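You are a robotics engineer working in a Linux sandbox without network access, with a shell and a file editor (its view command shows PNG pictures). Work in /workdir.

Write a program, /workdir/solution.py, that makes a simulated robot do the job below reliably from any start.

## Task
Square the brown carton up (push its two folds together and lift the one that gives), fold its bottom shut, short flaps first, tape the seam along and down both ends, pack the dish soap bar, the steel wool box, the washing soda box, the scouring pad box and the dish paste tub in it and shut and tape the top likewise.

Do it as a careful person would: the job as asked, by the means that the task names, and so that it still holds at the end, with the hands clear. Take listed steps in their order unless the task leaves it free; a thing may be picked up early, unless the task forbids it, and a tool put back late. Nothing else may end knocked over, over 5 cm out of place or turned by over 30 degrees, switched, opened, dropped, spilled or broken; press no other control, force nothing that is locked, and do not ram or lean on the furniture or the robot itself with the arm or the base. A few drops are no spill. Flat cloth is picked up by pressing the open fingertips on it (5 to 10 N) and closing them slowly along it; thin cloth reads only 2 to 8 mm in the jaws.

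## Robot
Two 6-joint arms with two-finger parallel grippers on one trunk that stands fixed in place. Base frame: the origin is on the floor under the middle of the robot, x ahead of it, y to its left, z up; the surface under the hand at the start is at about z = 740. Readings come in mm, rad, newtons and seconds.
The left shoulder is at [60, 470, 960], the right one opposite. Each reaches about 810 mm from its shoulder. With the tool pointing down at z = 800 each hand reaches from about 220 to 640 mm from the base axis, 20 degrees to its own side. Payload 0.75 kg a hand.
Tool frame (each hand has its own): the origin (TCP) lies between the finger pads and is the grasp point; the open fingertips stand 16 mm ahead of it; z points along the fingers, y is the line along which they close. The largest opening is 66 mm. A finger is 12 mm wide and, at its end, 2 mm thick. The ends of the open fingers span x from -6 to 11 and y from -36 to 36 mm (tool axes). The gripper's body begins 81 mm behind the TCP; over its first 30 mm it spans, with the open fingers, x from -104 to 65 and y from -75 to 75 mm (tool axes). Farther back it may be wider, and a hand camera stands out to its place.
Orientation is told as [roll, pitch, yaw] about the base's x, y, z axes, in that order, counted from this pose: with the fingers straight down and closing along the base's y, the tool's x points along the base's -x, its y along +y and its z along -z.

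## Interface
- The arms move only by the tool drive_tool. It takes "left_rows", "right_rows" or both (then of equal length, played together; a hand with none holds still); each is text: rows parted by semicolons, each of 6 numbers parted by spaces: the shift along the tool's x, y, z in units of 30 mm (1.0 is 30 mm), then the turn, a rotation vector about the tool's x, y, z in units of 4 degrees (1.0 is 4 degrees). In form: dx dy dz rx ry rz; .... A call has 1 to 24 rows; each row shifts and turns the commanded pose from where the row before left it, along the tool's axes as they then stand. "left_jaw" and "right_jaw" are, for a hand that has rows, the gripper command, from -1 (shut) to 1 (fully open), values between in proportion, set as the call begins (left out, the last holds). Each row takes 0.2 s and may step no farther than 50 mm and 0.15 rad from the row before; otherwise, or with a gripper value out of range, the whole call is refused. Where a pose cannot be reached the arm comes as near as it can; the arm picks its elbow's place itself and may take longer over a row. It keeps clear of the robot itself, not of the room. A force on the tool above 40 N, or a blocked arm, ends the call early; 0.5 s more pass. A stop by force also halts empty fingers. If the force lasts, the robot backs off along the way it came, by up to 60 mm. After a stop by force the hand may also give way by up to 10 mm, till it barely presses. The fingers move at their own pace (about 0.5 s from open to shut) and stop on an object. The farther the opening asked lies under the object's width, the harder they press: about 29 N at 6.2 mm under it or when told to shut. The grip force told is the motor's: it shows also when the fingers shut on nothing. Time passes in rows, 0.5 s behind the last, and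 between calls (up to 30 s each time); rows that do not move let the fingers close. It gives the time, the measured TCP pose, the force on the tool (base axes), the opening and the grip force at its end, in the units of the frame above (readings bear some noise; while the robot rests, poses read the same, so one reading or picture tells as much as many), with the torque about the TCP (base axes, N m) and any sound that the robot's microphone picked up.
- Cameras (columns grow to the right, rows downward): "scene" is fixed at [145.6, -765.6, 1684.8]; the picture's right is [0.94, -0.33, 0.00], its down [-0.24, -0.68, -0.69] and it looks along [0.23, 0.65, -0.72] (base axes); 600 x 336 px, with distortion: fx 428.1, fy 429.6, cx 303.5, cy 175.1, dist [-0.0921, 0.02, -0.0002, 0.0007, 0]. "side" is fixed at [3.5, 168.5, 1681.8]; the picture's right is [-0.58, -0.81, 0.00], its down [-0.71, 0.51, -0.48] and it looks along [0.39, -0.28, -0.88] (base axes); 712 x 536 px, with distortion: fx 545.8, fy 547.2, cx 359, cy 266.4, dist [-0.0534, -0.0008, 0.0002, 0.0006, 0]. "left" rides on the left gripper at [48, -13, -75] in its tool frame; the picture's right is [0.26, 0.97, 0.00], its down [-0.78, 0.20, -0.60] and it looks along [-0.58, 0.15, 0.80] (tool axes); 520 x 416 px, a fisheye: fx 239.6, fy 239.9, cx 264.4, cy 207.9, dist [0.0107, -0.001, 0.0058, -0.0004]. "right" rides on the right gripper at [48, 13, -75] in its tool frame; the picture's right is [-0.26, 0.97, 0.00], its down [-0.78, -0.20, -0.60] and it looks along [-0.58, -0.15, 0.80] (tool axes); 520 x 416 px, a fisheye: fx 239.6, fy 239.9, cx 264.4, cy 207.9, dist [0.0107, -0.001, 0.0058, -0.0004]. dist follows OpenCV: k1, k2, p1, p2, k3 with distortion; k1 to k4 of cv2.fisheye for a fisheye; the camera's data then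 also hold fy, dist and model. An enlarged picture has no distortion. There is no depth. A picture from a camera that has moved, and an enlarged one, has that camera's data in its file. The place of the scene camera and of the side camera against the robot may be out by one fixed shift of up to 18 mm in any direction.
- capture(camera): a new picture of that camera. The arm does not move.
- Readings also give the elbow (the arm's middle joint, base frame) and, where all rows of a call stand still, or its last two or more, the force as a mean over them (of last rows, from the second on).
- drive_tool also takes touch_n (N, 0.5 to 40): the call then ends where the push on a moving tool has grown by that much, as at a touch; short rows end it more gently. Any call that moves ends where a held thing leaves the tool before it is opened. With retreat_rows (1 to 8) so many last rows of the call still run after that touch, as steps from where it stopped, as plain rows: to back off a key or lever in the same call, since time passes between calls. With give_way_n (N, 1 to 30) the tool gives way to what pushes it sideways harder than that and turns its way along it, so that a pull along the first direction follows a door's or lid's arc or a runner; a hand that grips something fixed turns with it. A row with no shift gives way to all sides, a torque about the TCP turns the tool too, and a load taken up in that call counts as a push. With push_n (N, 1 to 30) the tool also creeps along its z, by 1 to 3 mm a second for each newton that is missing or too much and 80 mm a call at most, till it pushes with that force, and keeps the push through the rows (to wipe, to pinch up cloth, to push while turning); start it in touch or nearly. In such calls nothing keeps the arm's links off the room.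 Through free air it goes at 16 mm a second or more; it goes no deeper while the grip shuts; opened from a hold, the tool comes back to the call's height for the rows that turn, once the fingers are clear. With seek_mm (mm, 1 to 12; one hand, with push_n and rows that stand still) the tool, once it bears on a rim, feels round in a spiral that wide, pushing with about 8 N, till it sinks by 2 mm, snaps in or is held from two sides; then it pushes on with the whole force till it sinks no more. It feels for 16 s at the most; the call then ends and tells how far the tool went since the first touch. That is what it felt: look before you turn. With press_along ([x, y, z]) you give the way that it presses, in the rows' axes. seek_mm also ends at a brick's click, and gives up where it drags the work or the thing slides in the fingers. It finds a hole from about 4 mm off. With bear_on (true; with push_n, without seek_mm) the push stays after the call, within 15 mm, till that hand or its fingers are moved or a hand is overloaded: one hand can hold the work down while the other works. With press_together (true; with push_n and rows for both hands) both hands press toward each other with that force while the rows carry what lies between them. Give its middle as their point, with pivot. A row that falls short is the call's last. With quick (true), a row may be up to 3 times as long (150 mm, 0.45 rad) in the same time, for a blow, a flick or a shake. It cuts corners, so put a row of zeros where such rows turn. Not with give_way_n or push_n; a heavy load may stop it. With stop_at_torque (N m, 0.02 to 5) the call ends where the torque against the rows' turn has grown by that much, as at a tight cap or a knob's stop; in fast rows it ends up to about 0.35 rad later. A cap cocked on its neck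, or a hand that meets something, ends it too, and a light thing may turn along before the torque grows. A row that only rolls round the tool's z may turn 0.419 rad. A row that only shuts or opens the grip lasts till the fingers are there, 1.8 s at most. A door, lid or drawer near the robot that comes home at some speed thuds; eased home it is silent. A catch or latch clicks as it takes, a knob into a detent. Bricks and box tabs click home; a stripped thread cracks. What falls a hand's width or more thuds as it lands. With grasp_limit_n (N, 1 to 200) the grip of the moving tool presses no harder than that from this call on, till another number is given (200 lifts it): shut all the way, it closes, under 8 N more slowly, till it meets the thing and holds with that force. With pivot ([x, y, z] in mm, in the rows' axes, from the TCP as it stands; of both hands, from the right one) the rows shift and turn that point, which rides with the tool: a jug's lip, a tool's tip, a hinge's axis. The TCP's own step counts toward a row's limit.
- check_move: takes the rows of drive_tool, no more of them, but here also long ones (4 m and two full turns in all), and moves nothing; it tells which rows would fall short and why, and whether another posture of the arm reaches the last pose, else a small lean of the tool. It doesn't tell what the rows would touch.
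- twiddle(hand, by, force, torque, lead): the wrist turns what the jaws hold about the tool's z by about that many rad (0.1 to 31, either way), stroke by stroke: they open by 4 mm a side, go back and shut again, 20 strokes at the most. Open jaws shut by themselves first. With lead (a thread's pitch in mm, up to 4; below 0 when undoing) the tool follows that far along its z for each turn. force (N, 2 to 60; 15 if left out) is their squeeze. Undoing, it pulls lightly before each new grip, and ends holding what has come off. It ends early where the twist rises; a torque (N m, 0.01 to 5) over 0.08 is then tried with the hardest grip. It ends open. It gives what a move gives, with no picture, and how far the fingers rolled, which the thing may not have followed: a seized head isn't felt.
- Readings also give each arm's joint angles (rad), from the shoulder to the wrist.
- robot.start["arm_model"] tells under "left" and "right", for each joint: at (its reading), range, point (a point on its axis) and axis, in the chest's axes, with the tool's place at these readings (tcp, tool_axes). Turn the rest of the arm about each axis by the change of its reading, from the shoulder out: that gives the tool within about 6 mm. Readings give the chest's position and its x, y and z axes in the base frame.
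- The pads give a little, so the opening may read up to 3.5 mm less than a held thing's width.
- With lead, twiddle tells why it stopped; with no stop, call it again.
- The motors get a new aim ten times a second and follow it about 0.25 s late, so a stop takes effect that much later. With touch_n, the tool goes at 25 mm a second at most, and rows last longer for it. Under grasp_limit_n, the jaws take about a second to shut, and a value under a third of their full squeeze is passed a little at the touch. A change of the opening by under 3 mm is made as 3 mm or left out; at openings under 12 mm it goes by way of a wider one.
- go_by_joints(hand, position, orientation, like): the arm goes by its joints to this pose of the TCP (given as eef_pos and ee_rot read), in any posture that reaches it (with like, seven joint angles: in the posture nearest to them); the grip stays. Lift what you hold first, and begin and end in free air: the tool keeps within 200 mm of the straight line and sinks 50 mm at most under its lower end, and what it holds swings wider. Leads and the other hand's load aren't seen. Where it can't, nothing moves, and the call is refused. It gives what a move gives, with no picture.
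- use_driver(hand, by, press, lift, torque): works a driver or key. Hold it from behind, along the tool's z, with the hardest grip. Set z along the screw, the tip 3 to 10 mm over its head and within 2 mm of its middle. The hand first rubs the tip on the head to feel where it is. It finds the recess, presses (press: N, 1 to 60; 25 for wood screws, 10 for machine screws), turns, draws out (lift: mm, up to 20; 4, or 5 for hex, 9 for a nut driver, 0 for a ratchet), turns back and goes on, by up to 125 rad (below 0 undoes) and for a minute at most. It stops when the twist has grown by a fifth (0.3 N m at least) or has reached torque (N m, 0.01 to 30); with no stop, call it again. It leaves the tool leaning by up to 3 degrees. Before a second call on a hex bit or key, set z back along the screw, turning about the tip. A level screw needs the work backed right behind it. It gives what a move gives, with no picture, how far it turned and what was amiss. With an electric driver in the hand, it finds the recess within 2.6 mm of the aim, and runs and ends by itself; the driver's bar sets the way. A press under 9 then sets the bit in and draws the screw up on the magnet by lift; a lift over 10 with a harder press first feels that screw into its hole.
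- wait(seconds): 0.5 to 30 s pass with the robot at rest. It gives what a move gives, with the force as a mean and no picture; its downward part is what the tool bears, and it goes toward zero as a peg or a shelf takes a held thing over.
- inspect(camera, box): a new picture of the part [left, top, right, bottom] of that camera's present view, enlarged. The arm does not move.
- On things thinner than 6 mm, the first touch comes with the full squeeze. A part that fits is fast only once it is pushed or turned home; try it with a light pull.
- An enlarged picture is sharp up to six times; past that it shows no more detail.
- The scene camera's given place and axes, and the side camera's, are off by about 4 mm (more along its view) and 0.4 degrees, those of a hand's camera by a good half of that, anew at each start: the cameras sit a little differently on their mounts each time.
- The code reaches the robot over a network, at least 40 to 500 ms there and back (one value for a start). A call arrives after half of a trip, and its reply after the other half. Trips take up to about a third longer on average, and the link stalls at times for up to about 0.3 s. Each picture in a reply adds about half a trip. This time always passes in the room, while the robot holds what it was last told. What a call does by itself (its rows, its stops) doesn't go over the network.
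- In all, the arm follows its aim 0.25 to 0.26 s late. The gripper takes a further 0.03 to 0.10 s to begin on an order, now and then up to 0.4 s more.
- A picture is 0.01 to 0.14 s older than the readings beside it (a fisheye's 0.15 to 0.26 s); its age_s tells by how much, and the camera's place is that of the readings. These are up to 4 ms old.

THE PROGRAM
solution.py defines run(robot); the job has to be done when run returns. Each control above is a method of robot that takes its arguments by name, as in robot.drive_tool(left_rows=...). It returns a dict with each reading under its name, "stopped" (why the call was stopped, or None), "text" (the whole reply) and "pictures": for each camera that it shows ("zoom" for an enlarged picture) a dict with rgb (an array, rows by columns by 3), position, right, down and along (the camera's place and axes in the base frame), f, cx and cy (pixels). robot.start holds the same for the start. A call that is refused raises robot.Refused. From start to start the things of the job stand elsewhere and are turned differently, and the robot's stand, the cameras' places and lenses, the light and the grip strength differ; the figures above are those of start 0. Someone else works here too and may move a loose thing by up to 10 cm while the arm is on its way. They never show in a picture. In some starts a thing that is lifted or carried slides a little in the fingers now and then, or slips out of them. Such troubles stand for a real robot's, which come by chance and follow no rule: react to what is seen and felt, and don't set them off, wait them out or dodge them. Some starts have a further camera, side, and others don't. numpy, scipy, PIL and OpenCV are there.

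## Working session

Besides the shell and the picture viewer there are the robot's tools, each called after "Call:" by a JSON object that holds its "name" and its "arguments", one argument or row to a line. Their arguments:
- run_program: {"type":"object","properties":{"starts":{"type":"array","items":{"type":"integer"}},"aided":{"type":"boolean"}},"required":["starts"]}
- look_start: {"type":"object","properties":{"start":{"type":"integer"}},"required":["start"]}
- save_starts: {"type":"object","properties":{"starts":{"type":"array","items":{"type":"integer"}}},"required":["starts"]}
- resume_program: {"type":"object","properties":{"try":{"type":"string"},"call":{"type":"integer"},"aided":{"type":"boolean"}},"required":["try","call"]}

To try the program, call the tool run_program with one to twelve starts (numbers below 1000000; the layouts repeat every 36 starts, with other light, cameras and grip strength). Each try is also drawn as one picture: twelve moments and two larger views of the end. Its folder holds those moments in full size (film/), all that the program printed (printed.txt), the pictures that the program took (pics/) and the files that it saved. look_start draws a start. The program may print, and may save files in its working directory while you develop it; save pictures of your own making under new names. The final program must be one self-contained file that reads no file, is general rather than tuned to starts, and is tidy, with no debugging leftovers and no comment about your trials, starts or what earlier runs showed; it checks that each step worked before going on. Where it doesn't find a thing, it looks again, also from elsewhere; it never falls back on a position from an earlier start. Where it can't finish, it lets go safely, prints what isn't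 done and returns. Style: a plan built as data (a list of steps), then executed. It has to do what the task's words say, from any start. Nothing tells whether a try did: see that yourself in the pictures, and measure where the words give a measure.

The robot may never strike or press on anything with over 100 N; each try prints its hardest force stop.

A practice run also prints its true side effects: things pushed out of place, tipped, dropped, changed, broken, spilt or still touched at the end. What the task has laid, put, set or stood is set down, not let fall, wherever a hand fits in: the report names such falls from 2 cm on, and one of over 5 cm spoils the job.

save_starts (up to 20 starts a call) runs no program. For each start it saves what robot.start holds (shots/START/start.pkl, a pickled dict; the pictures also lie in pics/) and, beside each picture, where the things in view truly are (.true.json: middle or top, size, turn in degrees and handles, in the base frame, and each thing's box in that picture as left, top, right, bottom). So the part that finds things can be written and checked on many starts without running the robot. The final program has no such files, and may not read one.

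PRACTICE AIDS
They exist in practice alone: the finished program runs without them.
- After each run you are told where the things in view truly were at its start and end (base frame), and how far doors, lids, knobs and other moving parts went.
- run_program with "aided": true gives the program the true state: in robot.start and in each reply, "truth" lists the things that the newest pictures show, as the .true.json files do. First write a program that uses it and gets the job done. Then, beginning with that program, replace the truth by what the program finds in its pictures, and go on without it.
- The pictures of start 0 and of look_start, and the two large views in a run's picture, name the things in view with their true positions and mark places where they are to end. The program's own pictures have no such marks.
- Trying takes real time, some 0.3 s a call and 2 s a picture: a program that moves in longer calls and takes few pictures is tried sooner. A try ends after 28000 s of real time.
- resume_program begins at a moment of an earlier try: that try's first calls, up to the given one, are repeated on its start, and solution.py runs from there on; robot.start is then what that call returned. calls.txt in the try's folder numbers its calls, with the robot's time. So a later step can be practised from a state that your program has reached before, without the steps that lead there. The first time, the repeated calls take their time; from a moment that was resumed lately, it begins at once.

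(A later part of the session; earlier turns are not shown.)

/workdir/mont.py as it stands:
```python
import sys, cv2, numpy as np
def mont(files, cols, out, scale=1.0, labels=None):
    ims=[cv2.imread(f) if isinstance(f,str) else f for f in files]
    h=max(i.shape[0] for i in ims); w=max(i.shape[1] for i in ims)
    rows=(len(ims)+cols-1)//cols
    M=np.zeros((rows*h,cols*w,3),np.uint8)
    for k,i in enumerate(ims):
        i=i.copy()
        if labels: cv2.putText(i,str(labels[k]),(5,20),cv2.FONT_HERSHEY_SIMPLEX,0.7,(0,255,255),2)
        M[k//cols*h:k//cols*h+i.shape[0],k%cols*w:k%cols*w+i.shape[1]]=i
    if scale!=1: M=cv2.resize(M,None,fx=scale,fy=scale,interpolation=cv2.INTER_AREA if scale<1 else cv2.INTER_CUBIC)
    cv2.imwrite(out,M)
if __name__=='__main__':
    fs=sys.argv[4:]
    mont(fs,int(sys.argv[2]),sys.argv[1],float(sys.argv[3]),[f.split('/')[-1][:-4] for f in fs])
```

```bash
cd /workdir; python3 - <<'E'
import json,glob
for s in [3,15,23,24,20]:
    T={}
    for f in glob.glob(f'shots/{s}/pics/*.true.json'):
        for t in json.load(open(f))['things']: T[t['name']]=t
    print(s)
    for k,v in sorted(T.items()):
        if ('carton' in k and s in(3,20)) or 'gun' in k or ('shirt' in k and s==23): v=dict(v); v.pop('box',0); print('  ',v)
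E
grep -l "right wall" shots/*/pics/*.true.json | head; grep -l "right top" shots/*/pics/*.true.json | head -3
```

```text
3
   {'name': 'brown carton', 'centre': [441.0, 70.0, 742.0], 'size': [200.0, 101.0, 4.0], 'yaw': -90.0, 'tilt': 0, 'foot_top_z': [740.0, 743.0]}
   {'name': 'brown carton back bottom flap', 'centre': [355.0, -70.0, 751.0], 'handles': [[327.0, -102.0, 751.0]], 'moves': 'turns', 'axis': [0.0, -1.0, 0.0], 'pivot': [390.0, -70.0, 751.0], 'now': 0.0, 'shut_open': [90.0, 0.0]}
   {'name': 'brown carton back wall', 'centre': [441.0, -70.0, 751.0], 'moves': 'turns', 'axis': [-1.0, 0.0, 0.0], 'pivot': [441.0, -170.0, 749.0], 'now': 178.0, 'shut_open': [90.0, 0.0]}
   {'name': 'brown carton front bottom flap', 'centre': [355.0, 70.0, 742.0], 'handles': [[327.0, 102.0, 742.0]], 'moves': 'turns', 'axis': [0.0, 1.0, 0.0], 'pivot': [390.0, 70.0, 742.0], 'now': 0.0, 'shut_open': [90.0, 0.0]}
   {'name': 'brown carton front top flap', 'centre': [527.0, 70.0, 742.0], 'handles': [[555.0, 70.0, 742.0]], 'moves': 'turns', 'axis': [0.0, -1.0, 0.0], 'pivot': [492.0, 70.0, 742.0], 'now': 0.0, 'shut_open': [90.0, 0.0]}
   {'name': 'brown carton inside', 'top': [396.0, 70.0, 813.0], 'size': [188.0, 128.0], 'yaw': -90.0}
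   {'name': 'brown carton left bottom flap', 'centre': [359.0, 100.0, 748.0], 'handles': [[331.0, 78.0, 749.0]], 'moves': 'turns', 'axis': [0.0, -1.0, 0.03], 'pivot': [394.0, 100.0, 748.0], 'now': 0.0, 'shut_open': [90.0, 0.0]}
   {'name': 'brown carton left top flap', 'centre': [523.0, 100.0, 748.0], 'handles': [[551.0, 100.0, 748.0]], 'moves': 'turns', 'axis': [0.0, 1.0, -0.03], 'pivot': [488.0, 100.0, 748.0], 'now': 0.0, 'shut_open': [90.0, 0.0]}
   {'name': 'brown carton left wall', 'centre': [441.0, 100.0, 748.0], 'moves': 'turns', 'axis': [-1.0, 0.0, 0.0], 'pivot': [441.0, 30.0, 749.0], 'now': 2.0, 'shut_open': [90.0, 0.0]}
   {'name': 'brown carton right bottom flap', 'centre': [359.0, -100.0, 744.0], 'handles': [[331.0, -78.0, 743.0]], 'moves': 'turns', 'axis': [0.0, 1.0, -0.03], 'pivot': [394.0, -100.0, 744.0], 'now': -0.0, 'shut_open': [90.0, 0.0]}
   {'name': 'brown carton right wall', 'centre': [441.0, -100.0, 744.0], 'moves': 'turns', 'axis': [-1.0, 0.0, 0.0], 'pivot': [441.0, -30.0, 743.0], 'now': 2.0, 'shut_open': [90.0, 0.0]}
15
   {'name': 'red tape gun', 'centre': [680.0, 109.0, 769.0], 'size': [307.0, 125.0, 58.0], 'yaw': 89.0, 'tilt': 0, 'foot_top_z': [740.0, 798.0], 'handles': [[696.0, 15.0, 769.0]]}
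23
   {'name': 'red tape gun', 'centre': [608.0, 7.0, 769.0], 'size': [307.0, 125.0, 58.0], 'yaw': 86.0, 'tilt': 0, 'foot_top_z': [740.0, 798.0], 'handles': [[618.0, -88.0, 769.0]]}
24
   {'name': 'red tape gun', 'centre': [600.0, 167.0, 769.0], 'size': [307.0, 125.0, 58.0], 'yaw': 94.0, 'tilt': 0, 'foot_top_z': [740.0, 798.0], 'handles': [[623.0, 75.0, 769.0]]}
20
   {'name': 'brown carton', 'centre': [441.0, 70.0, 742.0], 'size': [200.0, 101.0, 4.0], 'yaw': -90.0, 'tilt': 0, 'foot_top_z': [740.0, 743.0]}
   {'name': 'brown carton back bottom flap', 'centre': [355.0, -70.0, 751.0], 'handles': [[327.0, -102.0, 751.0]], 'moves': 'turns', 'axis': [0.0, -1.0, 0.0], 'pivot': [390.0, -70.0, 751.0], 'now': 0.0, 'shut_open': [90.0, 0.0]}
   {'name': 'brown carton back wall', 'centre': [441.0, -70.0, 751.0], 'moves': 'turns', 'axis': [-1.0, 0.0, 0.0], 'pivot': [441.0, -170.0, 749.0], 'now': 178.0, 'shut_open': [90.0, 0.0]}
   {'name': 'brown carton front bottom flap', 'centre': [355.0, 70.0, 742.0], 'handles': [[327.0, 102.0, 742.0]], 'moves': 'turns', 'axis': [0.0, 1.0, 0.0], 'pivot': [390.0, 70.0, 742.0], 'now': 0.0, 'shut_open': [90.0, 0.0]}
   {'name': 'brown carton front top flap', 'centre': [527.0, 70.0, 742.0], 'handles': [[555.0, 70.0, 742.0]], 'moves': 'turns', 'axis': [0.0, -1.0, 0.0], 'pivot': [492.0, 70.0, 742.0], 'now': 0.0, 'shut_open': [90.0, 0.0]}
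   {'name': 'brown carton inside', 'top': [396.0, 70.0, 813.0], 'size': [188.0, 128.0], 'yaw': -90.0}
   {'name': 'brown carton left bottom flap', 'centre': [359.0, 100.0, 748.0], 'handles': [[331.0, 78.0, 749.0]], 'moves': 'turns', 'axis': [0.0, -1.0, 0.03], 'pivot': [394.0, 100.0, 748.0], 'now': 0.0, 'shut_open': [90.0, 0.0]}
   {'name': 'brown carton left top flap', 'centre': [523.0, 100.0, 748.0], 'handles': [[551.0, 100.0, 748.0]], 'moves': 'turns', 'axis': [0.0, 1.0, -0.03], 'pivot': [488.0, 100.0, 748.0], 'now': 0.0, 'shut_open': [90.0, 0.0]}
   {'name': 'brown carton left wall', 'centre': [441.0, 100.0, 748.0], 'moves': 'turns', 'axis': [-1.0, 0.0, 0.0], 'pivot': [441.0, 30.0, 749.0], 'now': 2.0, 'shut_open': [90.0, 0.0]}
shots/1/pics/000_left.true.json
shots/1/pics/000_right.true.json
shots/1/pics/000_scene.true.json
shots/1/pics/000_side.true.json
shots/10/pics/000_left.true.json
shots/10/pics/000_right.true.json
shots/10/pics/000_scene.true.json
shots/10/pics/000_side.true.json
shots/11/pics/000_left.true.json
shots/11/pics/000_right.true.json
shots/19/pics/000_left.true.json
shots/19/pics/000_right.true.json
shots/19/pics/000_scene.true.json
```

Call:
{"name": "look_start", "arguments": {
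  "start": 20
}}

```text
t: 0.0
left_eef_pos: [401.0, 117.7, 969.3]
left_ee_rot: [0.009, 0.01, -0.003]
left_force: [-0.2, -0.3, 0.0]
left_moment: [0.02, -0.01, -0.01]
left_grip_width: 66.0
left_grasp_force: 0.1
left_joint angles: [0.801, 0.492, 0.0, 1.169, 0.002, 1.494, 0.798]
left_elbow: [195.1, 330.9, 1196.1]
right_eef_pos: [431.3, -303.5, 969.3]
right_ee_rot: [-0.004, 0.01, 0.002]
right_force: [-0.3, 0.2, 0.8]
right_moment: [0.01, 0.0, -0.03]
right_grip_width: 66.0
right_grasp_force: 0.0
right_joint angles: [0.421, 0.201, 0.0, 1.616, 0.002, 1.337, 0.419]
right_elbow: [168.0, -422.0, 1242.0]
chest position: [-0.2, 0.1, 960.1]
chest axes: [[1.0, 0.0, 0.0], [0.0, 1.0, 0.0], [0.0, 0.0, 1.0]]
pictures: runs/003_start20/pics/000_scene.png, runs/003_start20/pics/000_right.png, runs/003_start20/pics/000_left.png, runs/003_start20/pics/000_side.png
```

```bash
cd /workdir; cat > solution.py <<'E'
import cv2
def run(robot):
    import numpy as np
    def sv(r,name):
        for k,p in r['pictures'].items():
            cv2.imwrite(f'{name}_{k}.png',p['rgb'][:,:,::-1]); print(k,p['rgb'].shape,{a:b for a,b in p.items() if a!='rgb'})
    sv(robot.start,'s')
    r=robot.inspect(camera='side',box=[70,0,330,200]); sv(r,'a'); print(r['text'])
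    r=robot.inspect(camera='side',box=[90,40,210,130]); sv(r,'b')
    r=robot.inspect(camera='side',box=[190,10,310,100]); sv(r,'c')
    r=robot.inspect(camera='side',box=[120,120,240,210]); sv(r,'d')
    r=robot.inspect(camera='side',box=[220,80,340,170]); sv(r,'e')
    r=robot.drive_tool(left_rows='0 0 -1 0 0 0;0 0 0 0 0 0')
    print(r['text']); print(r.keys()); print(r['pictures'].keys())
    print(r.get('truth'))
    import inspect
    print(dir(robot))
E

```

```text
(no output)
```

Call:
{"name": "run_program", "arguments": {
  "starts": [0],
  "aided": true
}}

```text
start 0: the program ran to its end; ended at 3 s after 6 calls; force stops 0; side effects: none; picture: runs/004_start0/film.png
truly, at the start (base frame, mm): brown carton middle [344.0, 105.0, 742.0], turned -65.0 degrees; dish soap bar middle [293.0, -170.0, 755.0], turned -79.0 degrees; brown carton inside top [303.0, 86.0, 813.0], turned -65.0 degrees; steel wool box middle [377.0, -204.0, 760.0], turned -86.0 degrees; washing soda box middle [455.0, -193.0, 758.0], turned 77.0 degrees; scouring pad box middle [543.0, -201.0, 759.0], turned -87.0 degrees; dish paste tub middle [634.0, -155.0, 759.0], turned 177.0 degrees; brown carton left wall middle [331.0, 132.0, 748.0], turned to 2.0 degrees (shut 90.0, open 0.0); brown carton left top flap middle [406.0, 166.0, 748.0], turned to 0.0 degrees (shut 90.0, open 0.0); brown carton left bottom flap middle [256.0, 98.0, 748.0], turned to 0.0 degrees (shut 90.0, open 0.0); brown carton front top flap middle [422.0, 141.0, 742.0], turned to 0.0 degrees (shut 90.0, open 0.0); brown carton front bottom flap middle [265.0, 69.0, 742.0], turned to 0.0 degrees (shut 90.0, open 0.0); purple t-shirt middle [487.0, -605.0, 762.0], its own corners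 (two of the hem, then the upper outer ends) [[454.0, -625.0, 746.0], [435.0, -614.0, 742.0], [507.0, -658.0, 743.0], [416.0, -557.0, 741.0]], the middle of its top edge [530.0, -588.0, 744.0], 25% lying open; brown carton back wall middle [402.0, -22.0, 751.0], turned to 178.0 degrees (shut 90.0, open 0.0); brown carton back top flap middle [480.0, 13.0, 751.0], turned to 0.0 degrees (shut 90.0, open 0.0); brown carton back bottom flap middle [323.0, -58.0, 751.0], turned to 0.0 degrees (shut 90.0, open 0.0)
truly, at the end (base frame, mm): brown carton middle [344.0, 105.0, 742.0], turned -65.0 degrees; dish soap bar middle [293.0, -170.0, 755.0], turned -79.0 degrees; brown carton inside top [303.0, 86.0, 813.0], turned -65.0 degrees; steel wool box middle [377.0, -204.0, 760.0], turned -86.0 degrees; washing soda box middle [455.0, -193.0, 758.0], turned 77.0 degrees; scouring pad box middle [543.0, -201.0, 759.0], turned -87.0 degrees; dish paste tub middle [634.0, -155.0, 759.0], turned 177.0 degrees; brown carton left wall middle [331.0, 132.0, 748.0], turned to 2.0 degrees (shut 90.0, open 0.0); brown carton left top flap middle [406.0, 166.0, 748.0], turned to 0.0 degrees (shut 90.0, open 0.0); brown carton left bottom flap middle [256.0, 98.0, 748.0], turned to 0.0 degrees (shut 90.0, open 0.0); brown carton front top flap middle [422.0, 141.0, 742.0], turned to 0.0 degrees (shut 90.0, open 0.0); purple t-shirt middle [487.0, -605.0, 762.0], its own corners (two of the hem, then the upper outer ends) [[454.0, -625.0, 746.0], [435.0, -614.0, 742.0], [507.0, -658.0, 743.0], [416.0, -557.0, 741.0]], the middle of its top edge [530.0, -588.0, 744.0], 25% lying open; brown carton front bottom flap middle [265.0, 69.0, 742.0], turned to 0.0 degrees (shut 90.0, open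 0.0); brown carton back wall middle [402.0, -22.0, 751.0], turned to 178.0 degrees (shut 90.0, open 0.0); brown carton back top flap middle [480.0, 13.0, 751.0], turned to 0.0 degrees (shut 90.0, open 0.0); brown carton back bottom flap middle [323.0, -58.0, 751.0], turned to 0.0 degrees (shut 90.0, open 0.0)
truly, parts that move: brown carton left wall turns from 90 (shut) to 0 (open) degrees: 2 at the start, 2 to 2 on the way, 2 at the end; brown carton left top flap turns from 90 (shut) to 0 (open) degrees: 0 at the start, 0 to 0 on the way, 0 at the end; brown carton left bottom flap turns from 90 (shut) to 0 (open) degrees: 0 at the start, 0 to 0 on the way, 0 at the end; brown carton front top flap turns from 90 (shut) to 0 (open) degrees: 0 at the start, 0 to 0 on the way, 0 at the end; brown carton front bottom flap turns from 90 (shut) to 0 (open) degrees: 0 at the start, 0 to 0 on the way, 0 at the end; brown carton back wall turns from 90 (shut) to 0 (open) degrees: 178 at the start, 178 to 178 on the way, 178 at the end; brown carton back top flap turns from 90 (shut) to 0 (open) degrees: 0 at the start, 0 to 0 on the way, 0 at the end; brown carton back bottom flap turns from 90 (shut) to 0 (open) degrees: 0 at the start, 0 to 0 on the way, 0 at the end
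ntre': [331.0, 132.0, 748.0], 'moves': 'turns', 'axis': [-0.91, -0.42, 0.0], 'pivot': [360.0, 69.0, 749.0], 'now': 2.0, 'shut_open': [90.0, 0.0]}, {'name': 'brown carton left top flap', 'centre': [406.0, 166.0, 748.0], 'handles': [[431.0, 178.0, 748.0]], 'moves': 'turns', 'axis': [-0.41, 0.91, -0.03], 'pivot': [374.0, 152.0, 748.0], 'now': 0.0, 'shut_open': [90.0, 0.0]}, {'name': 'brown carton left bottom flap', 'centre': [256.0, 98.0, 748.0], 'handles': [[241.0, 66.0, 749.0]], 'moves': 'turns', 'axis': [0.41, -0.91, 0.03], 'pivot': [289.0, 113.0, 748.0], 'now': 0.0, 'shut_open': [90.0, 0.0]}, {'name': 'brown carton front top flap', 'centre': [422.0, 141.0, 742.0], 'handles': [[447.0, 152.0, 742.0]], 'moves': 'turns', 'axis': [0.42, -0.91, 0.0], 'pivot': [390.0, 126.0, 742.0], 'now': 0.0, 'shut_open': [90.0, 0.0]}, {'name': 'purple t-shirt', 'centre': [487.0, -605.0, 762.0], 'corners': [[399.0, -565.0, 749.0], [497.0, -711.0, 754.0], [593.0, -628.0, 752.0], [472.0, -500.0, 754.0]], 'top_z': 800.0, 'own_corners': [[454.0, -625.0, 746.0], [435.0, -614.0, 742.0], [507.0, -658.0, 743.0], [416.0, -557.0, 741.0]], 'lies_open': 0.25, 'neck': [530.0, -588.0, 744.0]}, {'name': 'brown carton front bottom flap', 'centre': [265.0, 69.0, 742.0], 'handles': [[227.0, 87.0, 742.0]], 'moves': 'turns', 'axis': [-0.42, 0.91, 0.0], 'pivot': [298.0, 84.0, 742.0], 'now': 0.0, 'shut_open': [90.0, 0.0]}, {'name': 'brown carton back wall', 'centre': [402.0, -22.0, 751.0], 'moves': 'turns', 'axis': [-0.91, -0.42, 0.0], 'pivot': [443.0, -113.0, 749.0], 'now': 178.0, 'shut_open': [90.0, 0.0]}, {'name': 'brown carton back top flap', 'centre': [480.0, 13.0, 751.0], 'handles': [[505.0, 25.0, 751.0]], 'moves': 'turns', 'axis': [-0.42, 0.91, 0.0], 'pivot': [448.0, -1.0, 751.0], 'now': 0.0, 'shut_open':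 [90.0, 0.0]}, {'name': 'brown carton back bottom flap', 'centre': [323.0, -58.0, 751.0], 'handles': [[312.0, -99.0, 751.0]], 'moves': 'turns', 'axis': [0.42, -0.91, 0.0], 'pivot': [356.0, -43.0, 751.0], 'now': 0.0, 'shut_open': [90.0, 0.0]}]
['Refused', '__class__', '__delattr__', '__dict__', '__dir__', '__doc__', '__eq__', '__firstlineno__', '__format__', '__ge__', '__getattr__', '__getattribute__', '__getstate__', '__gt__', '__hash__', '__init__', '__init_subclass__', '__le__', '__lt__', '__module__', '__ne__', '__new__', '__reduce__', '__reduce_ex__', '__repr__', '__setattr__', '__sizeof__', '__static_attributes__', '__str__', '__subclasshook__', '__weakref__', '_answer', '_n', 'start']
```

```bash
cd /workdir; ls -R runs/004_start0; cat runs/004_start0/calls.txt; head -c 5000 runs/004_start0/printed.txt
```

```text
runs/004_start0:
a_zoom.png
b_zoom.png
c_zoom.png
calls.txt
d_zoom.png
e_zoom.png
film
film.png
pics
printed.txt
s_left.png
s_right.png
s_scene.png
s_side.png
solution.py

runs/004_start0/film:
00_0s.png
01_0s.png
02_0s.png
03_0s.png
04_0s.png
05_0s.png
06_3s.png
07_3s.png
08_3s.png
09_3s.png
10_3s.png
11_3s.png

runs/004_start0/pics:
000_left.json
000_left.png
000_right.json
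000_right.png
000_scene.json
000_scene.png
000_side.json
000_side.png
001_zoom.json
001_zoom.png
002_zoom.json
002_zoom.png
003_zoom.json
003_zoom.png
004_zoom.json
004_zoom.png
005_zoom.json
005_zoom.png
1 0.3 s inspect
2 0.7 s inspect
3 1.1 s inspect
4 1.5 s inspect
5 1.9 s inspect
6 3.1 s drive_tool
scene (336, 600, 3) {'position': array([ 145.6, -765.6, 1684.8]), 'right': array([ 0.9427, -0.3335,  0.    ]), 'down': array([-0.2415, -0.6826, -0.6898]), 'along': array([ 0.23  ,  0.6503, -0.724 ]), 'f': 428.1, 'cx': 303.5, 'cy': 175.1, 'fy': 429.6, 'dist': array([-0.0921,  0.02  , -0.0002,  0.0007,  0.    ]), 'model': 'radial', 'age_s': 0.052}
right (416, 520, 3) {'position': array([ 258.6, -728.6, 1091.9]), 'right': array([0.2568, 0.9662, 0.0213]), 'down': array([ 0.7901, -0.2225,  0.5711]), 'along': array([ 0.5566, -0.1298, -0.8206]), 'f': 239.6, 'cx': 264.4, 'cy': 207.9, 'fy': 239.9, 'dist': array([ 0.0107, -0.001 ,  0.0058, -0.0004]), 'model': 'fisheye', 'age_s': 0.181}
left (416, 520, 3) {'position': array([ 278.1,  129.2, 1122.4]), 'right': array([-0.2559,  0.9666,  0.0111]), 'down': array([0.7799, 0.1998, 0.5932]), 'along': array([ 0.5711,  0.1605, -0.805 ]), 'f': 239.6, 'cx': 264.4, 'cy': 207.9, 'fy': 239.9, 'dist': array([ 0.0107, -0.001 ,  0.0058, -0.0004]), 'model': 'fisheye', 'age_s': 0.221}
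side (536, 712, 3) {'position': array([   3.5,  168.5, 1681.8]), 'right': array([-0.5826, -0.8127,  0.    ]), 'down': array([-0.7146,  0.5123, -0.4764]), 'along': array([ 0.3872, -0.2776, -0.8792]), 'f': 545.8, 'cx': 359.0, 'cy': 266.4, 'fy': 547.2, 'dist': array([-0.0534, -0.0008,  0.0002,  0.0006,  0.    ]), 'model': 'radial', 'age_s': 0.031}
zoom (539, 712, 3) {'position': array([   3.5,  168.5, 1681.8]), 'right': array([-0.5826, -0.8127,  0.    ]), 'down': array([-0.7146,  0.5123, -0.4764]), 'along': array([ 0.3872, -0.2776, -0.8792]), 'f': 1415.3, 'cx': 780.2, 'cy': 710.7, 'age_s': 0.022}
2.59 times; it has an f, cx and cy of its own
zoom (539, 712, 3) {'position': array([   3.5,  168.5, 1681.8]), 'right': array([-0.5826, -0.8127,  0.    ]), 'down': array([-0.7146,  0.5123, -0.4764]), 'along': array([ 0.3872, -0.2776, -0.8792]), 'f': 3094.4, 'cx': 1563.7, 'cy': 1314.4, 'age_s': 0.046}
zoom (539, 712, 3) {'position': array([   3.5,  168.5, 1681.8]), 'right': array([-0.5826, -0.8127,  0.    ]), 'down': array([-0.7146,  0.5123, -0.4764]), 'along': array([ 0.3872, -0.2776, -0.8792]), 'f': 3142.0, 'cx': 993.6, 'cy': 1499.8, 'age_s': 0.048}
zoom (539, 712, 3) {'position': array([   3.5,  168.5, 1681.8]), 'right': array([-0.5826, -0.8127,  0.    ]), 'down': array([-0.7146,  0.5123, -0.4764]), 'along': array([ 0.3872, -0.2776, -0.8792]), 'f': 3149.5, 'cx': 1401.0, 'cy': 860.1, 'age_s': 0.029}
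zoom (539, 712, 3) {'position': array([   3.5,  168.5, 1681.8]), 'right': array([-0.5826, -0.8127,  0.    ]), 'down': array([-0.7146,  0.5123, -0.4764]), 'along': array([ 0.3872, -0.2776, -0.8792]), 'f': 3199.8, 'cx': 823.8, 'cy': 1102.3, 'age_s': 0.03}
t: 3.1
left_eef_pos: [322.7, 144.8, 1074.5]
left_ee_rot: [0.012, 0.007, -0.002]
left_force: [-5.3, 6.3, -6.2]
left_moment: [-0.22, -0.13, -0.06]
left_grip_width: 66.0
left_grasp_force: 0.0
left_joint angles: [0.892, 0.218, 0.0, 1.239, 0.0, 1.7, 0.89]
left_elbow: [136.9, 374.0, 1240.0]
right_eef_pos: [303.7, -739.0, 1014.9]
right_ee_rot: [0.03, 0.024, 0.0]
right_force: [0.6, -0.7, 0.0]
right_moment: [0.04, 0.05, 0.05]
right_grip_width: 66.0
right_grasp_force: 0.1
right_joint angles: [-0.834, 0.047, 0.0, 1.665, 0.0, 1.468, -0.834]
right_elbow: [110.0, -525.0, 1257.0]
left joints allow a turn about the tool's z of: [3.84, -2.094]
chest position: [0.1, 0.0, 959.9]
chest axes: [[1.0, 0.0, 0.0], [0.0, 1.0, 0.0], [0.0, 0.0, 1.0]]
dict_keys(['stopped', 'text', 't', 'left_eef_pos', 'left_ee_rot', 'left_force', 'left_moment', 'left_grip_width', 'left_grasp_force', 'left_joint angles', 'left_elbow', 'right_eef_pos', 'right_ee_rot', 'right_force', 'right_moment', 'right_grip_width', 'right_grasp_force', 'right_joint angles', 'right_elbow', "left joints allow a turn about the tool's z of", 'chest position', 'chest axes', 'truth', 'pictures'])
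dict_keys([])
[{'name': 'brown carton', 'centre': [344.0, 105.0, 742.0], 'size': [200.0, 101.0, 4.0], 'yaw': -65.0, 'tilt': 0, 'foot_top_z': [740.0, 743.0]}, {'name': 'dish soap bar', 'centre': [293.0, -170.0, 755.0], 'size': [80.0, 50.0, 30.0], 'yaw': -79.0, 'tilt': 0, 'foot_top_z': [740.0, 770.0]}, {'name': 'brown carton inside', 'top': [303.0, 86.0, 813.0], 'size': [188.0, 128.0], 'yaw': -65.0}, {'name': 'steel wool box', 'centre': [377.0, -204.0, 760.0], 'size': [75.0, 50.0, 40.0], 'yaw': -86.0, 'tilt': 0, 'foot_top_z': [740.0, 780.0]}, {'name': 'washing soda box', 'centre': [455.0, -193.0, 758.0], 'size': [70.0, 45.0, 36.0], 'yaw': 77.0, 'tilt': 0, 'foot_top_z': [740.0, 776.0]}, {'name': 'scouring pad box', 'centre': [543.0, -201.0, 759.0], 'size': [80.0, 50.0, 38.0], 'yaw': -87.0, 'tilt': 0, 'foot_top_z': [740.0, 778.0]}, {'name': 'dish paste tub', 'centre': [634.0, -155.0, 759.0], 'size': [57.0, 57.0, 38.0], 'yaw': 177.0, 'tilt': 0, 'foot_top_z': [740.0, 778.0]}, {'name': 'brown carton left wall', 'centre': [331.0, 132.0, 748.0], 'moves': 'turns', 'axis': [-0.91, -0.42, 0.0], 'pivot': [360.0, 69.0, 749.0], 'now': 2.0, 'shut_open': [90.0, 0
```

```bash
cd /workdir; python3 mont.py v/a.png 2 1 runs/004_start0/{b,c,d,e}_zoom.png
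```

```text
(no output)
```

View /workdir/v/a.png

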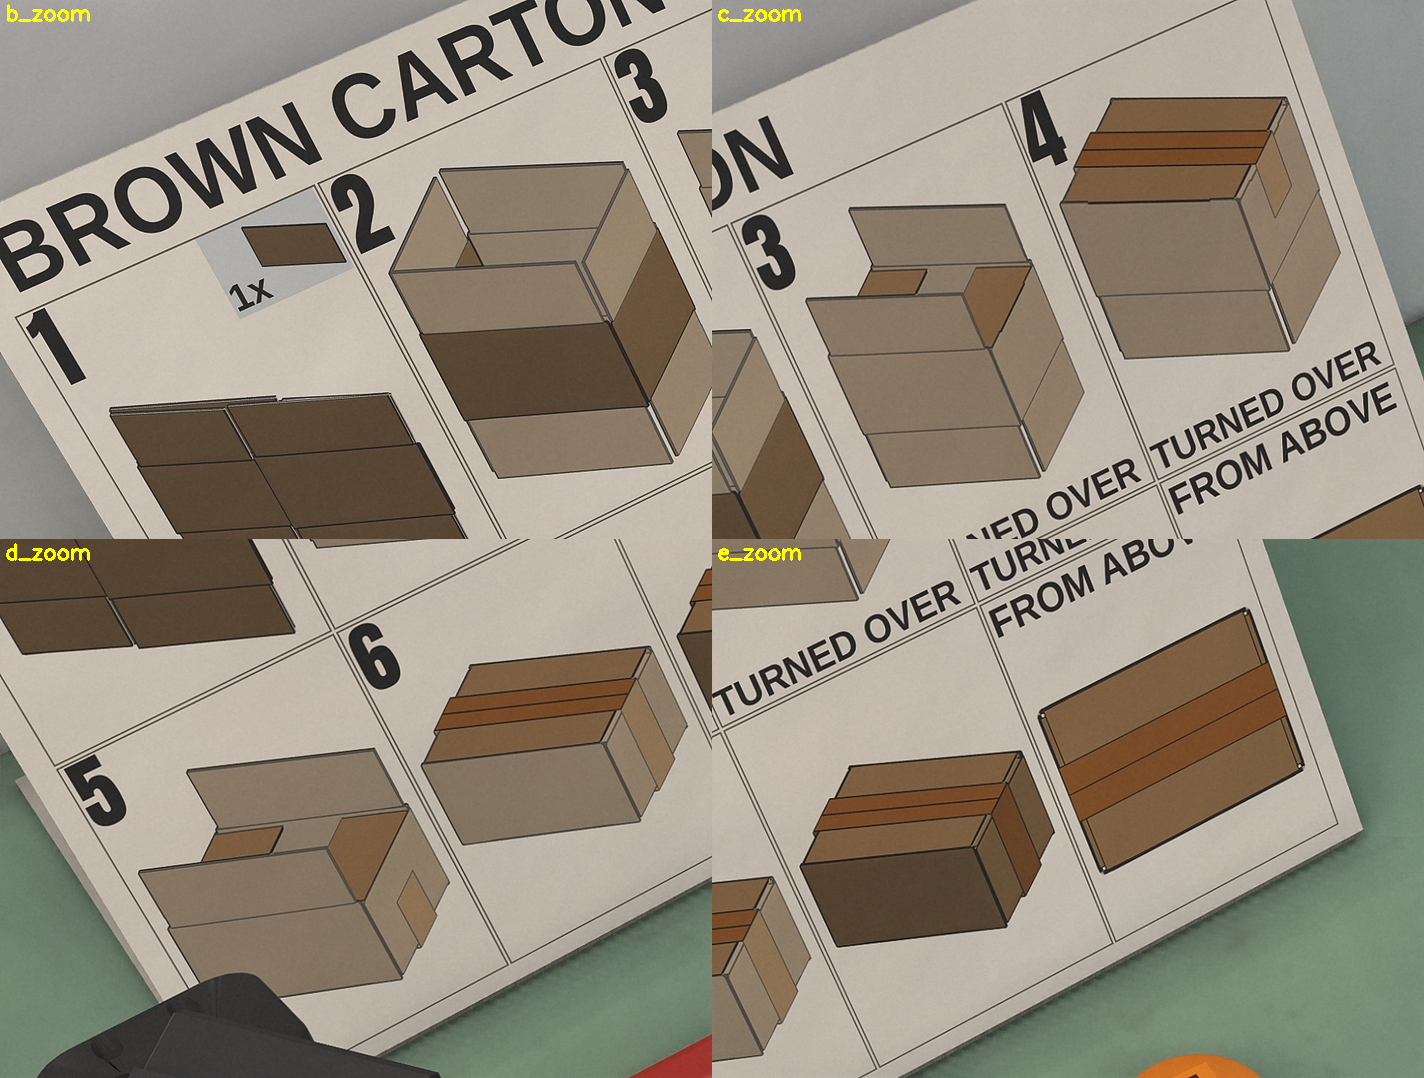

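View /workdir/runs/004_start0/film.png

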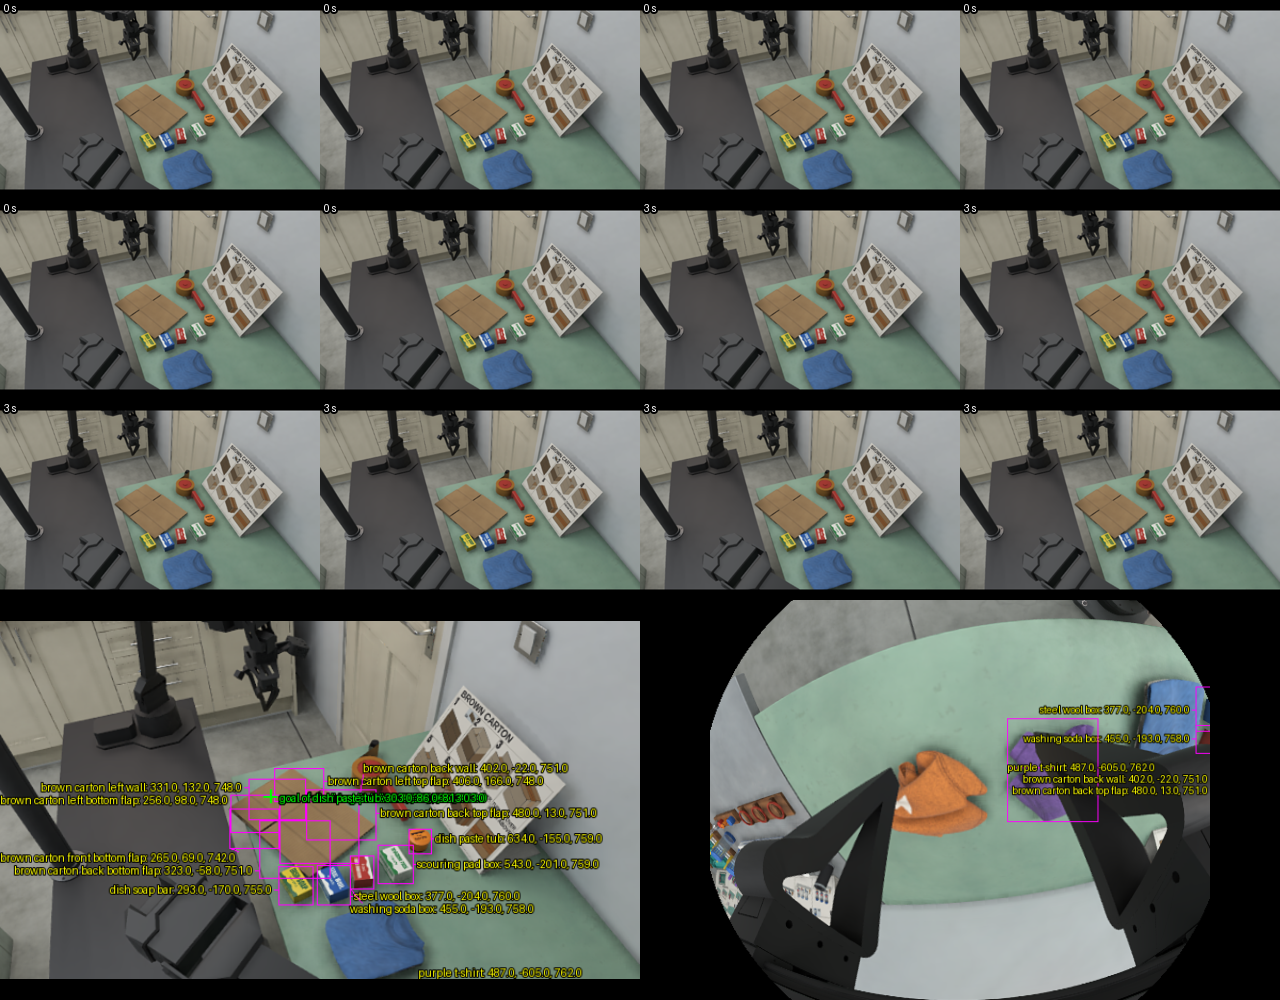

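```bash
cd /workdir; python3 -c "import mujoco" ; pip list 2>/dev/null | head -40; which gcc cc g++
cat > lib.py <<'E'
import numpy as np, cv2, pickle, os
from scipy.spatial.transform import Rotation as Rot
np.set_printoptions(precision=1, suppress=True, linewidth=170)
R0=np.diag([-1.,1.,-1.])
A=lambda *v: np.array(v,float)
def unit(v): v=np.asarray(v,float); return v/np.linalg.norm(v)
def rv(v): return Rot.from_rotvec(v).as_matrix()
def logR(R): return Rot.from_matrix(R).as_rotvec()
def Rz(d): return rv([0,0,np.radians(d)])
def Ry(d): return rv([0,np.radians(d),0])
def Rx(d): return rv([np.radians(d),0,0])
def rpy(r): return Rot.from_euler('xyz',r).as_matrix()@R0
def torpy(R): return Rot.from_matrix(R@R0).as_euler('xyz')
def frame(z,y):
    z=unit(z); y=np.asarray(y,float); y=unit(y-z*(y@z)); return np.c_[np.cross(y,z),y,z]
def framex(z,x):
    z=unit(z); x=np.asarray(x,float); x=unit(x-z*(x@z)); return np.c_[x,np.cross(z,x),z]
class Kin:
    def __init__(s,start,h):
        m=start['arm_model'][h]; k=[0,1,3,4,5,6]
        s.at=np.array(m['at'])[k]; s.rng=np.array(m['range'])[k]
        s.pt=np.array(m['point'])[k]+A(0,0,960); s.ax=np.array([unit(a) for a in np.array(m['axis'])[k]])
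        s.p=np.array(m['tcp'])+A(0,0,960); u,_,vt=np.linalg.svd(np.array(m['tool_axes']).T); s.R=u@vt
    def fk(s,q,jac=False):
        R=np.eye(3); t=np.zeros(3); P=[];X=[]
        for i in range(6):
            P.append(R@s.pt[i]+t); X.append(R@s.ax[i])
            Q=cv2.Rodrigues(s.ax[i]*(q[i]-s.at[i]))[0]
            t=R@(s.pt[i]-Q@s.pt[i])+t; R=R@Q
        p=R@s.p+t; R=R@s.R
        if not jac: return p,R
        P=np.array(P);X=np.array(X)
        return p,R,np.r_[np.cross(X,p-P).T,X.T],P
    def ik(s,p,R,q0,n=40):
        q=np.array(q0,float); W=A(1,1,1,200,200,200)
        for _ in range(n):
            pp,RR,J,_=s.fk(q,True)
            e=np.r_[p-pp,cv2.Rodrigues(R@RR.T)[0].ravel()]*W
            if np.abs(e).max()<0.05: break
            J=J*W[:,None]
            d=np.linalg.solve(J.T@J+100*np.eye(6),J.T@e)
            d*=min(1,0.3/np.abs(d).max())
            q=np.clip(q+d,s.rng[:,0],s.rng[:,1])
        return q,np.linalg.norm(e)
class Bot:
    def __init__(s,robot):
        s.r=robot; s.last=robot.start; s.n=0
        s.cmd={h:s.pose(h) for h in('left','right')}
        if 'arm_model' in robot.start: s.kin={h:Kin(robot.start,h) for h in s.cmd}
    def pose(s,h): return np.array(s.last[h+'_eef_pos']),rpy(s.last[h+'_ee_rot'])
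    def q(s,h): return np.array(s.last[h+'_joint angles'])[[0,1,3,4,5,6]]
    def F(s,h): return np.array(s.last[h+'_force'])
    def w(s,h): return s.last[h+'_grip_width']
    def call(s,name,**k):
        r=getattr(s.r,name)(**k); s.n+=1
        if 'left_eef_pos' in r: s.last=r
        return r
    def report(s,tag='',hs=('left','right')):
        for h in hs:
            p,R=s.pose(h); c,C=s.cmd[h]
            print(f"#{s.n} {tag} {h[0]} p{p} dp{p-c} dr{np.degrees(logR(R@C.T))} F{s.F(h)} w{s.w(h)} g{s.last[h+'_grasp_force']}", s.last['stopped'] or '')
    def path(s,left=None,right=None,step=30,ang=6,hold=0,jaws={},**kw):
        """left/right: lists of (p,R) of equal length"""
        W={h:w for h,w in(('left',left),('right',right)) if w}
        cur={h:s.cmd[h] for h in W}; seq={h:[] for h in W}
        for i in range(max(len(w) for w in W.values())):
            tg={h:W[h][min(i,len(W[h])-1)] for h in W}
            tg={h:(np.array(t[0],float),cur[h][1] if t[1] is None else t[1]) for h,t in tg.items()}
            n=1
            for h in W:
                n=max(n,int(np.ceil(np.linalg.norm(tg[h][0]-cur[h][0])/step)),int(np.ceil(np.degrees(np.linalg.norm(logR(cur[h][1].T@tg[h][1])))/ang)))
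            for h in W:
                (p0,Ra),(p1,Rb)=cur[h],tg[h]; v=logR(Ra.T@Rb)
                seq[h]+=[(p0+(p1-p0)*k/n,Ra@rv(v*k/n)) for k in range(1,n+1)]
                cur[h]=tg[h]
        for h in W: seq[h]+=[seq[h][-1]]*hold
        N=len(seq[h]); nc=-(-N//24); sz=-(-N//nc)
        for a in range(0,N,sz):
            k=dict(kw)
            for h in W:
                p,R=s.cmd[h]; rows=[]
                for p1,R1 in seq[h][a:a+sz]:
                    rows.append(' '.join(f'{x:.5f}' for x in np.r_[R.T@(p1-p)/30,np.degrees(logR(R.T@R1))/4])); p,R=p1,R1
                k[h+'_rows']=';'.join(rows); s.cmd[h]=(p,R)
                if h in jaws: k[h+'_jaw']=float(np.clip(jaws[h]/33-1,-1,1))
            r=s.call('drive_tool',**k)
            if r['stopped']:
                print('STOP',r['stopped']); s.report('stop',list(W))
                for h in W: s.cmd[h]=s.pose(h)
                return False
        return True
    def go(s,h,p,R=None,jaw=None,**kw):
        return s.path(**{h:[(p,R)]},jaws={} if jaw is None else {h:jaw},**kw)
    def rel(s,h,d,**kw): return s.go(h,s.cmd[h][0]+np.array(d,float),**kw)
    def jaw(s,h,w,**kw): return s.go(h,s.cmd[h][0],jaw=w,hold=2,**kw)
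    def pic(s,cam,name=None):
        r=s.call('capture',camera=cam); p=r['pictures'][cam]; s.save(p,name or cam); s.truth=r.get('truth'); return p
    def zoom(s,cam,box,name=None):
        r=s.call('inspect',camera=cam,box=[int(x) for x in box]); p=r['pictures']['zoom']; s.save(p,name or 'z'+cam); s.truth=r.get('truth'); return p
    def zoomat(s,cam,P,size,name=None):
        c=s.cams[cam] if cam in('scene','side') else None
        uv=project(c,np.array([P]))[0]; d=(np.array(P)-c['position'])@c['along']; H,W=c['rgb'].shape[:2]
        w=min(W,max(size*c['f']/d,W/6)); h=w*H/W
        x=np.clip(uv[0]-w/2,0,W-w); y=np.clip(uv[1]-h/2,0,H-h)
        return s.zoom(cam,[x,y,x+w,y+h],name)
    def save(s,p,name):
        cv2.imwrite(f'{s.n:03d}_{name}.png',p['rgb'][:,:,::-1])
        pickle.dump(({k:v for k,v in p.items() if k!='rgb'},{k:v for k,v in s.last.items() if k!='pictures'}),open(f'{s.n:03d}_{name}.pkl','wb'))
    def dump(s):
        pickle.dump({k:v for k,v in s.__dict__.items() if k!='r'},open(f'state_{s.n}.pkl','wb'))
    def load(s,f):
        d=pickle.load(open(f,'rb')); s.__dict__.update(d)
    def T(s,name):
        for t in s.last.get('truth') or []:
            if t['name']==name: return t
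    def angles(s):
        print('   ',' '.join(f"{''.join(w[0] for w in t['name'].split()[2:])}{'k' if 'back' in t['name'] else ''}={t['now']:.0f}" for t in sorted(s.last.get('truth') or [],key=lambda t:t['name']) if 'now' in t), *[f"{t['name'].split()[-1]}{t['centre']} yaw{t.get('yaw')} tilt{t.get('tilt')}" for t in s.last.get('truth') or [] if t['name'] in('brown carton','red tape gun')])
def project(c,P):
    X=(np.asarray(P,float)-c['position'])@np.c_[c['right'],c['down'],c['along']]
    d=c.get('dist'); fy=c.get('fy',c['f'])
    if c.get('model')=='fisheye':
        r=np.hypot(X[...,0],X[...,1])+1e-9; t=np.arctan2(r,X[...,2]); t2=t*t
        k=t*(1+t2*(d[0]+t2*(d[1]+t2*(d[2]+t2*d[3]))))/r; x,y=X[...,0]*k,X[...,1]*k
    else:
        x,y=X[...,0]/X[...,2],X[...,1]/X[...,2]
        if d is not None:
            r2=x*x+y*y; k=1+r2*(d[0]+r2*(d[1]+r2*d[4]))
            x,y=x*k+2*d[2]*x*y+d[3]*(r2+2*x*x),y*k+d[2]*(r2+2*y*y)+2*d[3]*x*y
    return np.stack([c['f']*x+c['cx'],fy*y+c['cy']],-1)
def rays(c,uv):
    uv=np.asarray(uv,float); x=(uv[...,0]-c['cx'])/c['f']; y=(uv[...,1]-c['cy'])/c.get('fy',c['f']); d=c.get('dist')
    if c.get('model')=='fisheye':
        r=np.hypot(x,y)+1e-9; t=r.copy()
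        for _ in range(8): t2=t*t; t=r/(1+t2*(d[0]+t2*(d[1]+t2*(d[2]+t2*d[3]))))
        X=np.stack([x/r*np.sin(t),y/r*np.sin(t),np.cos(t)],-1)
    else:
        if d is not None:
            x0,y0=x,y
            for _ in range(8):
                r2=x*x+y*y; k=1+r2*(d[0]+r2*(d[1]+r2*d[4]))
                x,y=(x0-2*d[2]*x*y-d[3]*(r2+2*x*x))/k,(y0-d[2]*(r2+2*y*y)-2*d[3]*x*y)/k
        X=np.stack([x,y,np.ones_like(x)],-1); X=X/np.linalg.norm(X,axis=-1,keepdims=True)
    return X@np.c_[c['right'],c['down'],c['along']].T
def onplane(c,uv,z):
    d=rays(c,uv); return c['position']+d*((z-c['position'][2])/d[...,2])[...,None]
def topview(c,z,x0=200,x1=950,y0=-450,y1=400,res=1.5):
    xs=np.arange(x1,x0,-res); ys=np.arange(y1,y0,-res); Y,X=np.meshgrid(ys,xs)
    uv=project(c,np.stack([X,Y,np.full_like(X,z)],-1)).astype(np.float32)
    return cv2.remap(c['rgb'],uv[...,0],uv[...,1],cv2.INTER_CUBIC)
def loadpic(f):
    f=f.rsplit('.',1)[0]; c,last=pickle.load(open(f+'.pkl','rb')); c['rgb']=cv2.imread(f+'.png')[:,:,::-1].copy(); c['last']=last; return c
E
python3 - <<'E'
from lib import *
from mont import mont
ims=[]
for s in range(36):
    d=pickle.load(open(f'shots/{s}/start.pkl','rb'))
    a=topview(d['pictures']['scene'],750,res=2.5); b=topview(d['pictures']['side'],750,res=2.5)
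    im=a if (a[...,1]>70).mean()>(b[...,1]>70).mean() else b
    im=im[:,:,::-1].copy()
    for x in range(300,950,100): cv2.line(im,(0,int((950-x)/2.5)),(8,int((950-x)/2.5)),(255,255,255),1)
    for y in range(-400,400,100): cv2.line(im,(int((400-y)/2.5),292),(int((400-y)/2.5),300),(255,255,255),1)
    for sy in (470,-470): cv2.circle(im,(int((400-sy)/2.5),int((950-60)/2.5)),int(740/2.5),(255,255,0),1)
    ims.append(im)
mont(ims,6,'v/a.png',1,list(range(36)))
E
```

```text
which: no gcc in (/usr/local/sbin:/usr/local/bin:/usr/sbin:/usr/bin:/sbin:/bin)
which: no cc in (/usr/local/sbin:/usr/local/bin:/usr/sbin:/usr/bin:/sbin:/bin)
which: no g++ in (/usr/local/sbin:/usr/local/bin:/usr/sbin:/usr/bin:/sbin:/bin)
```

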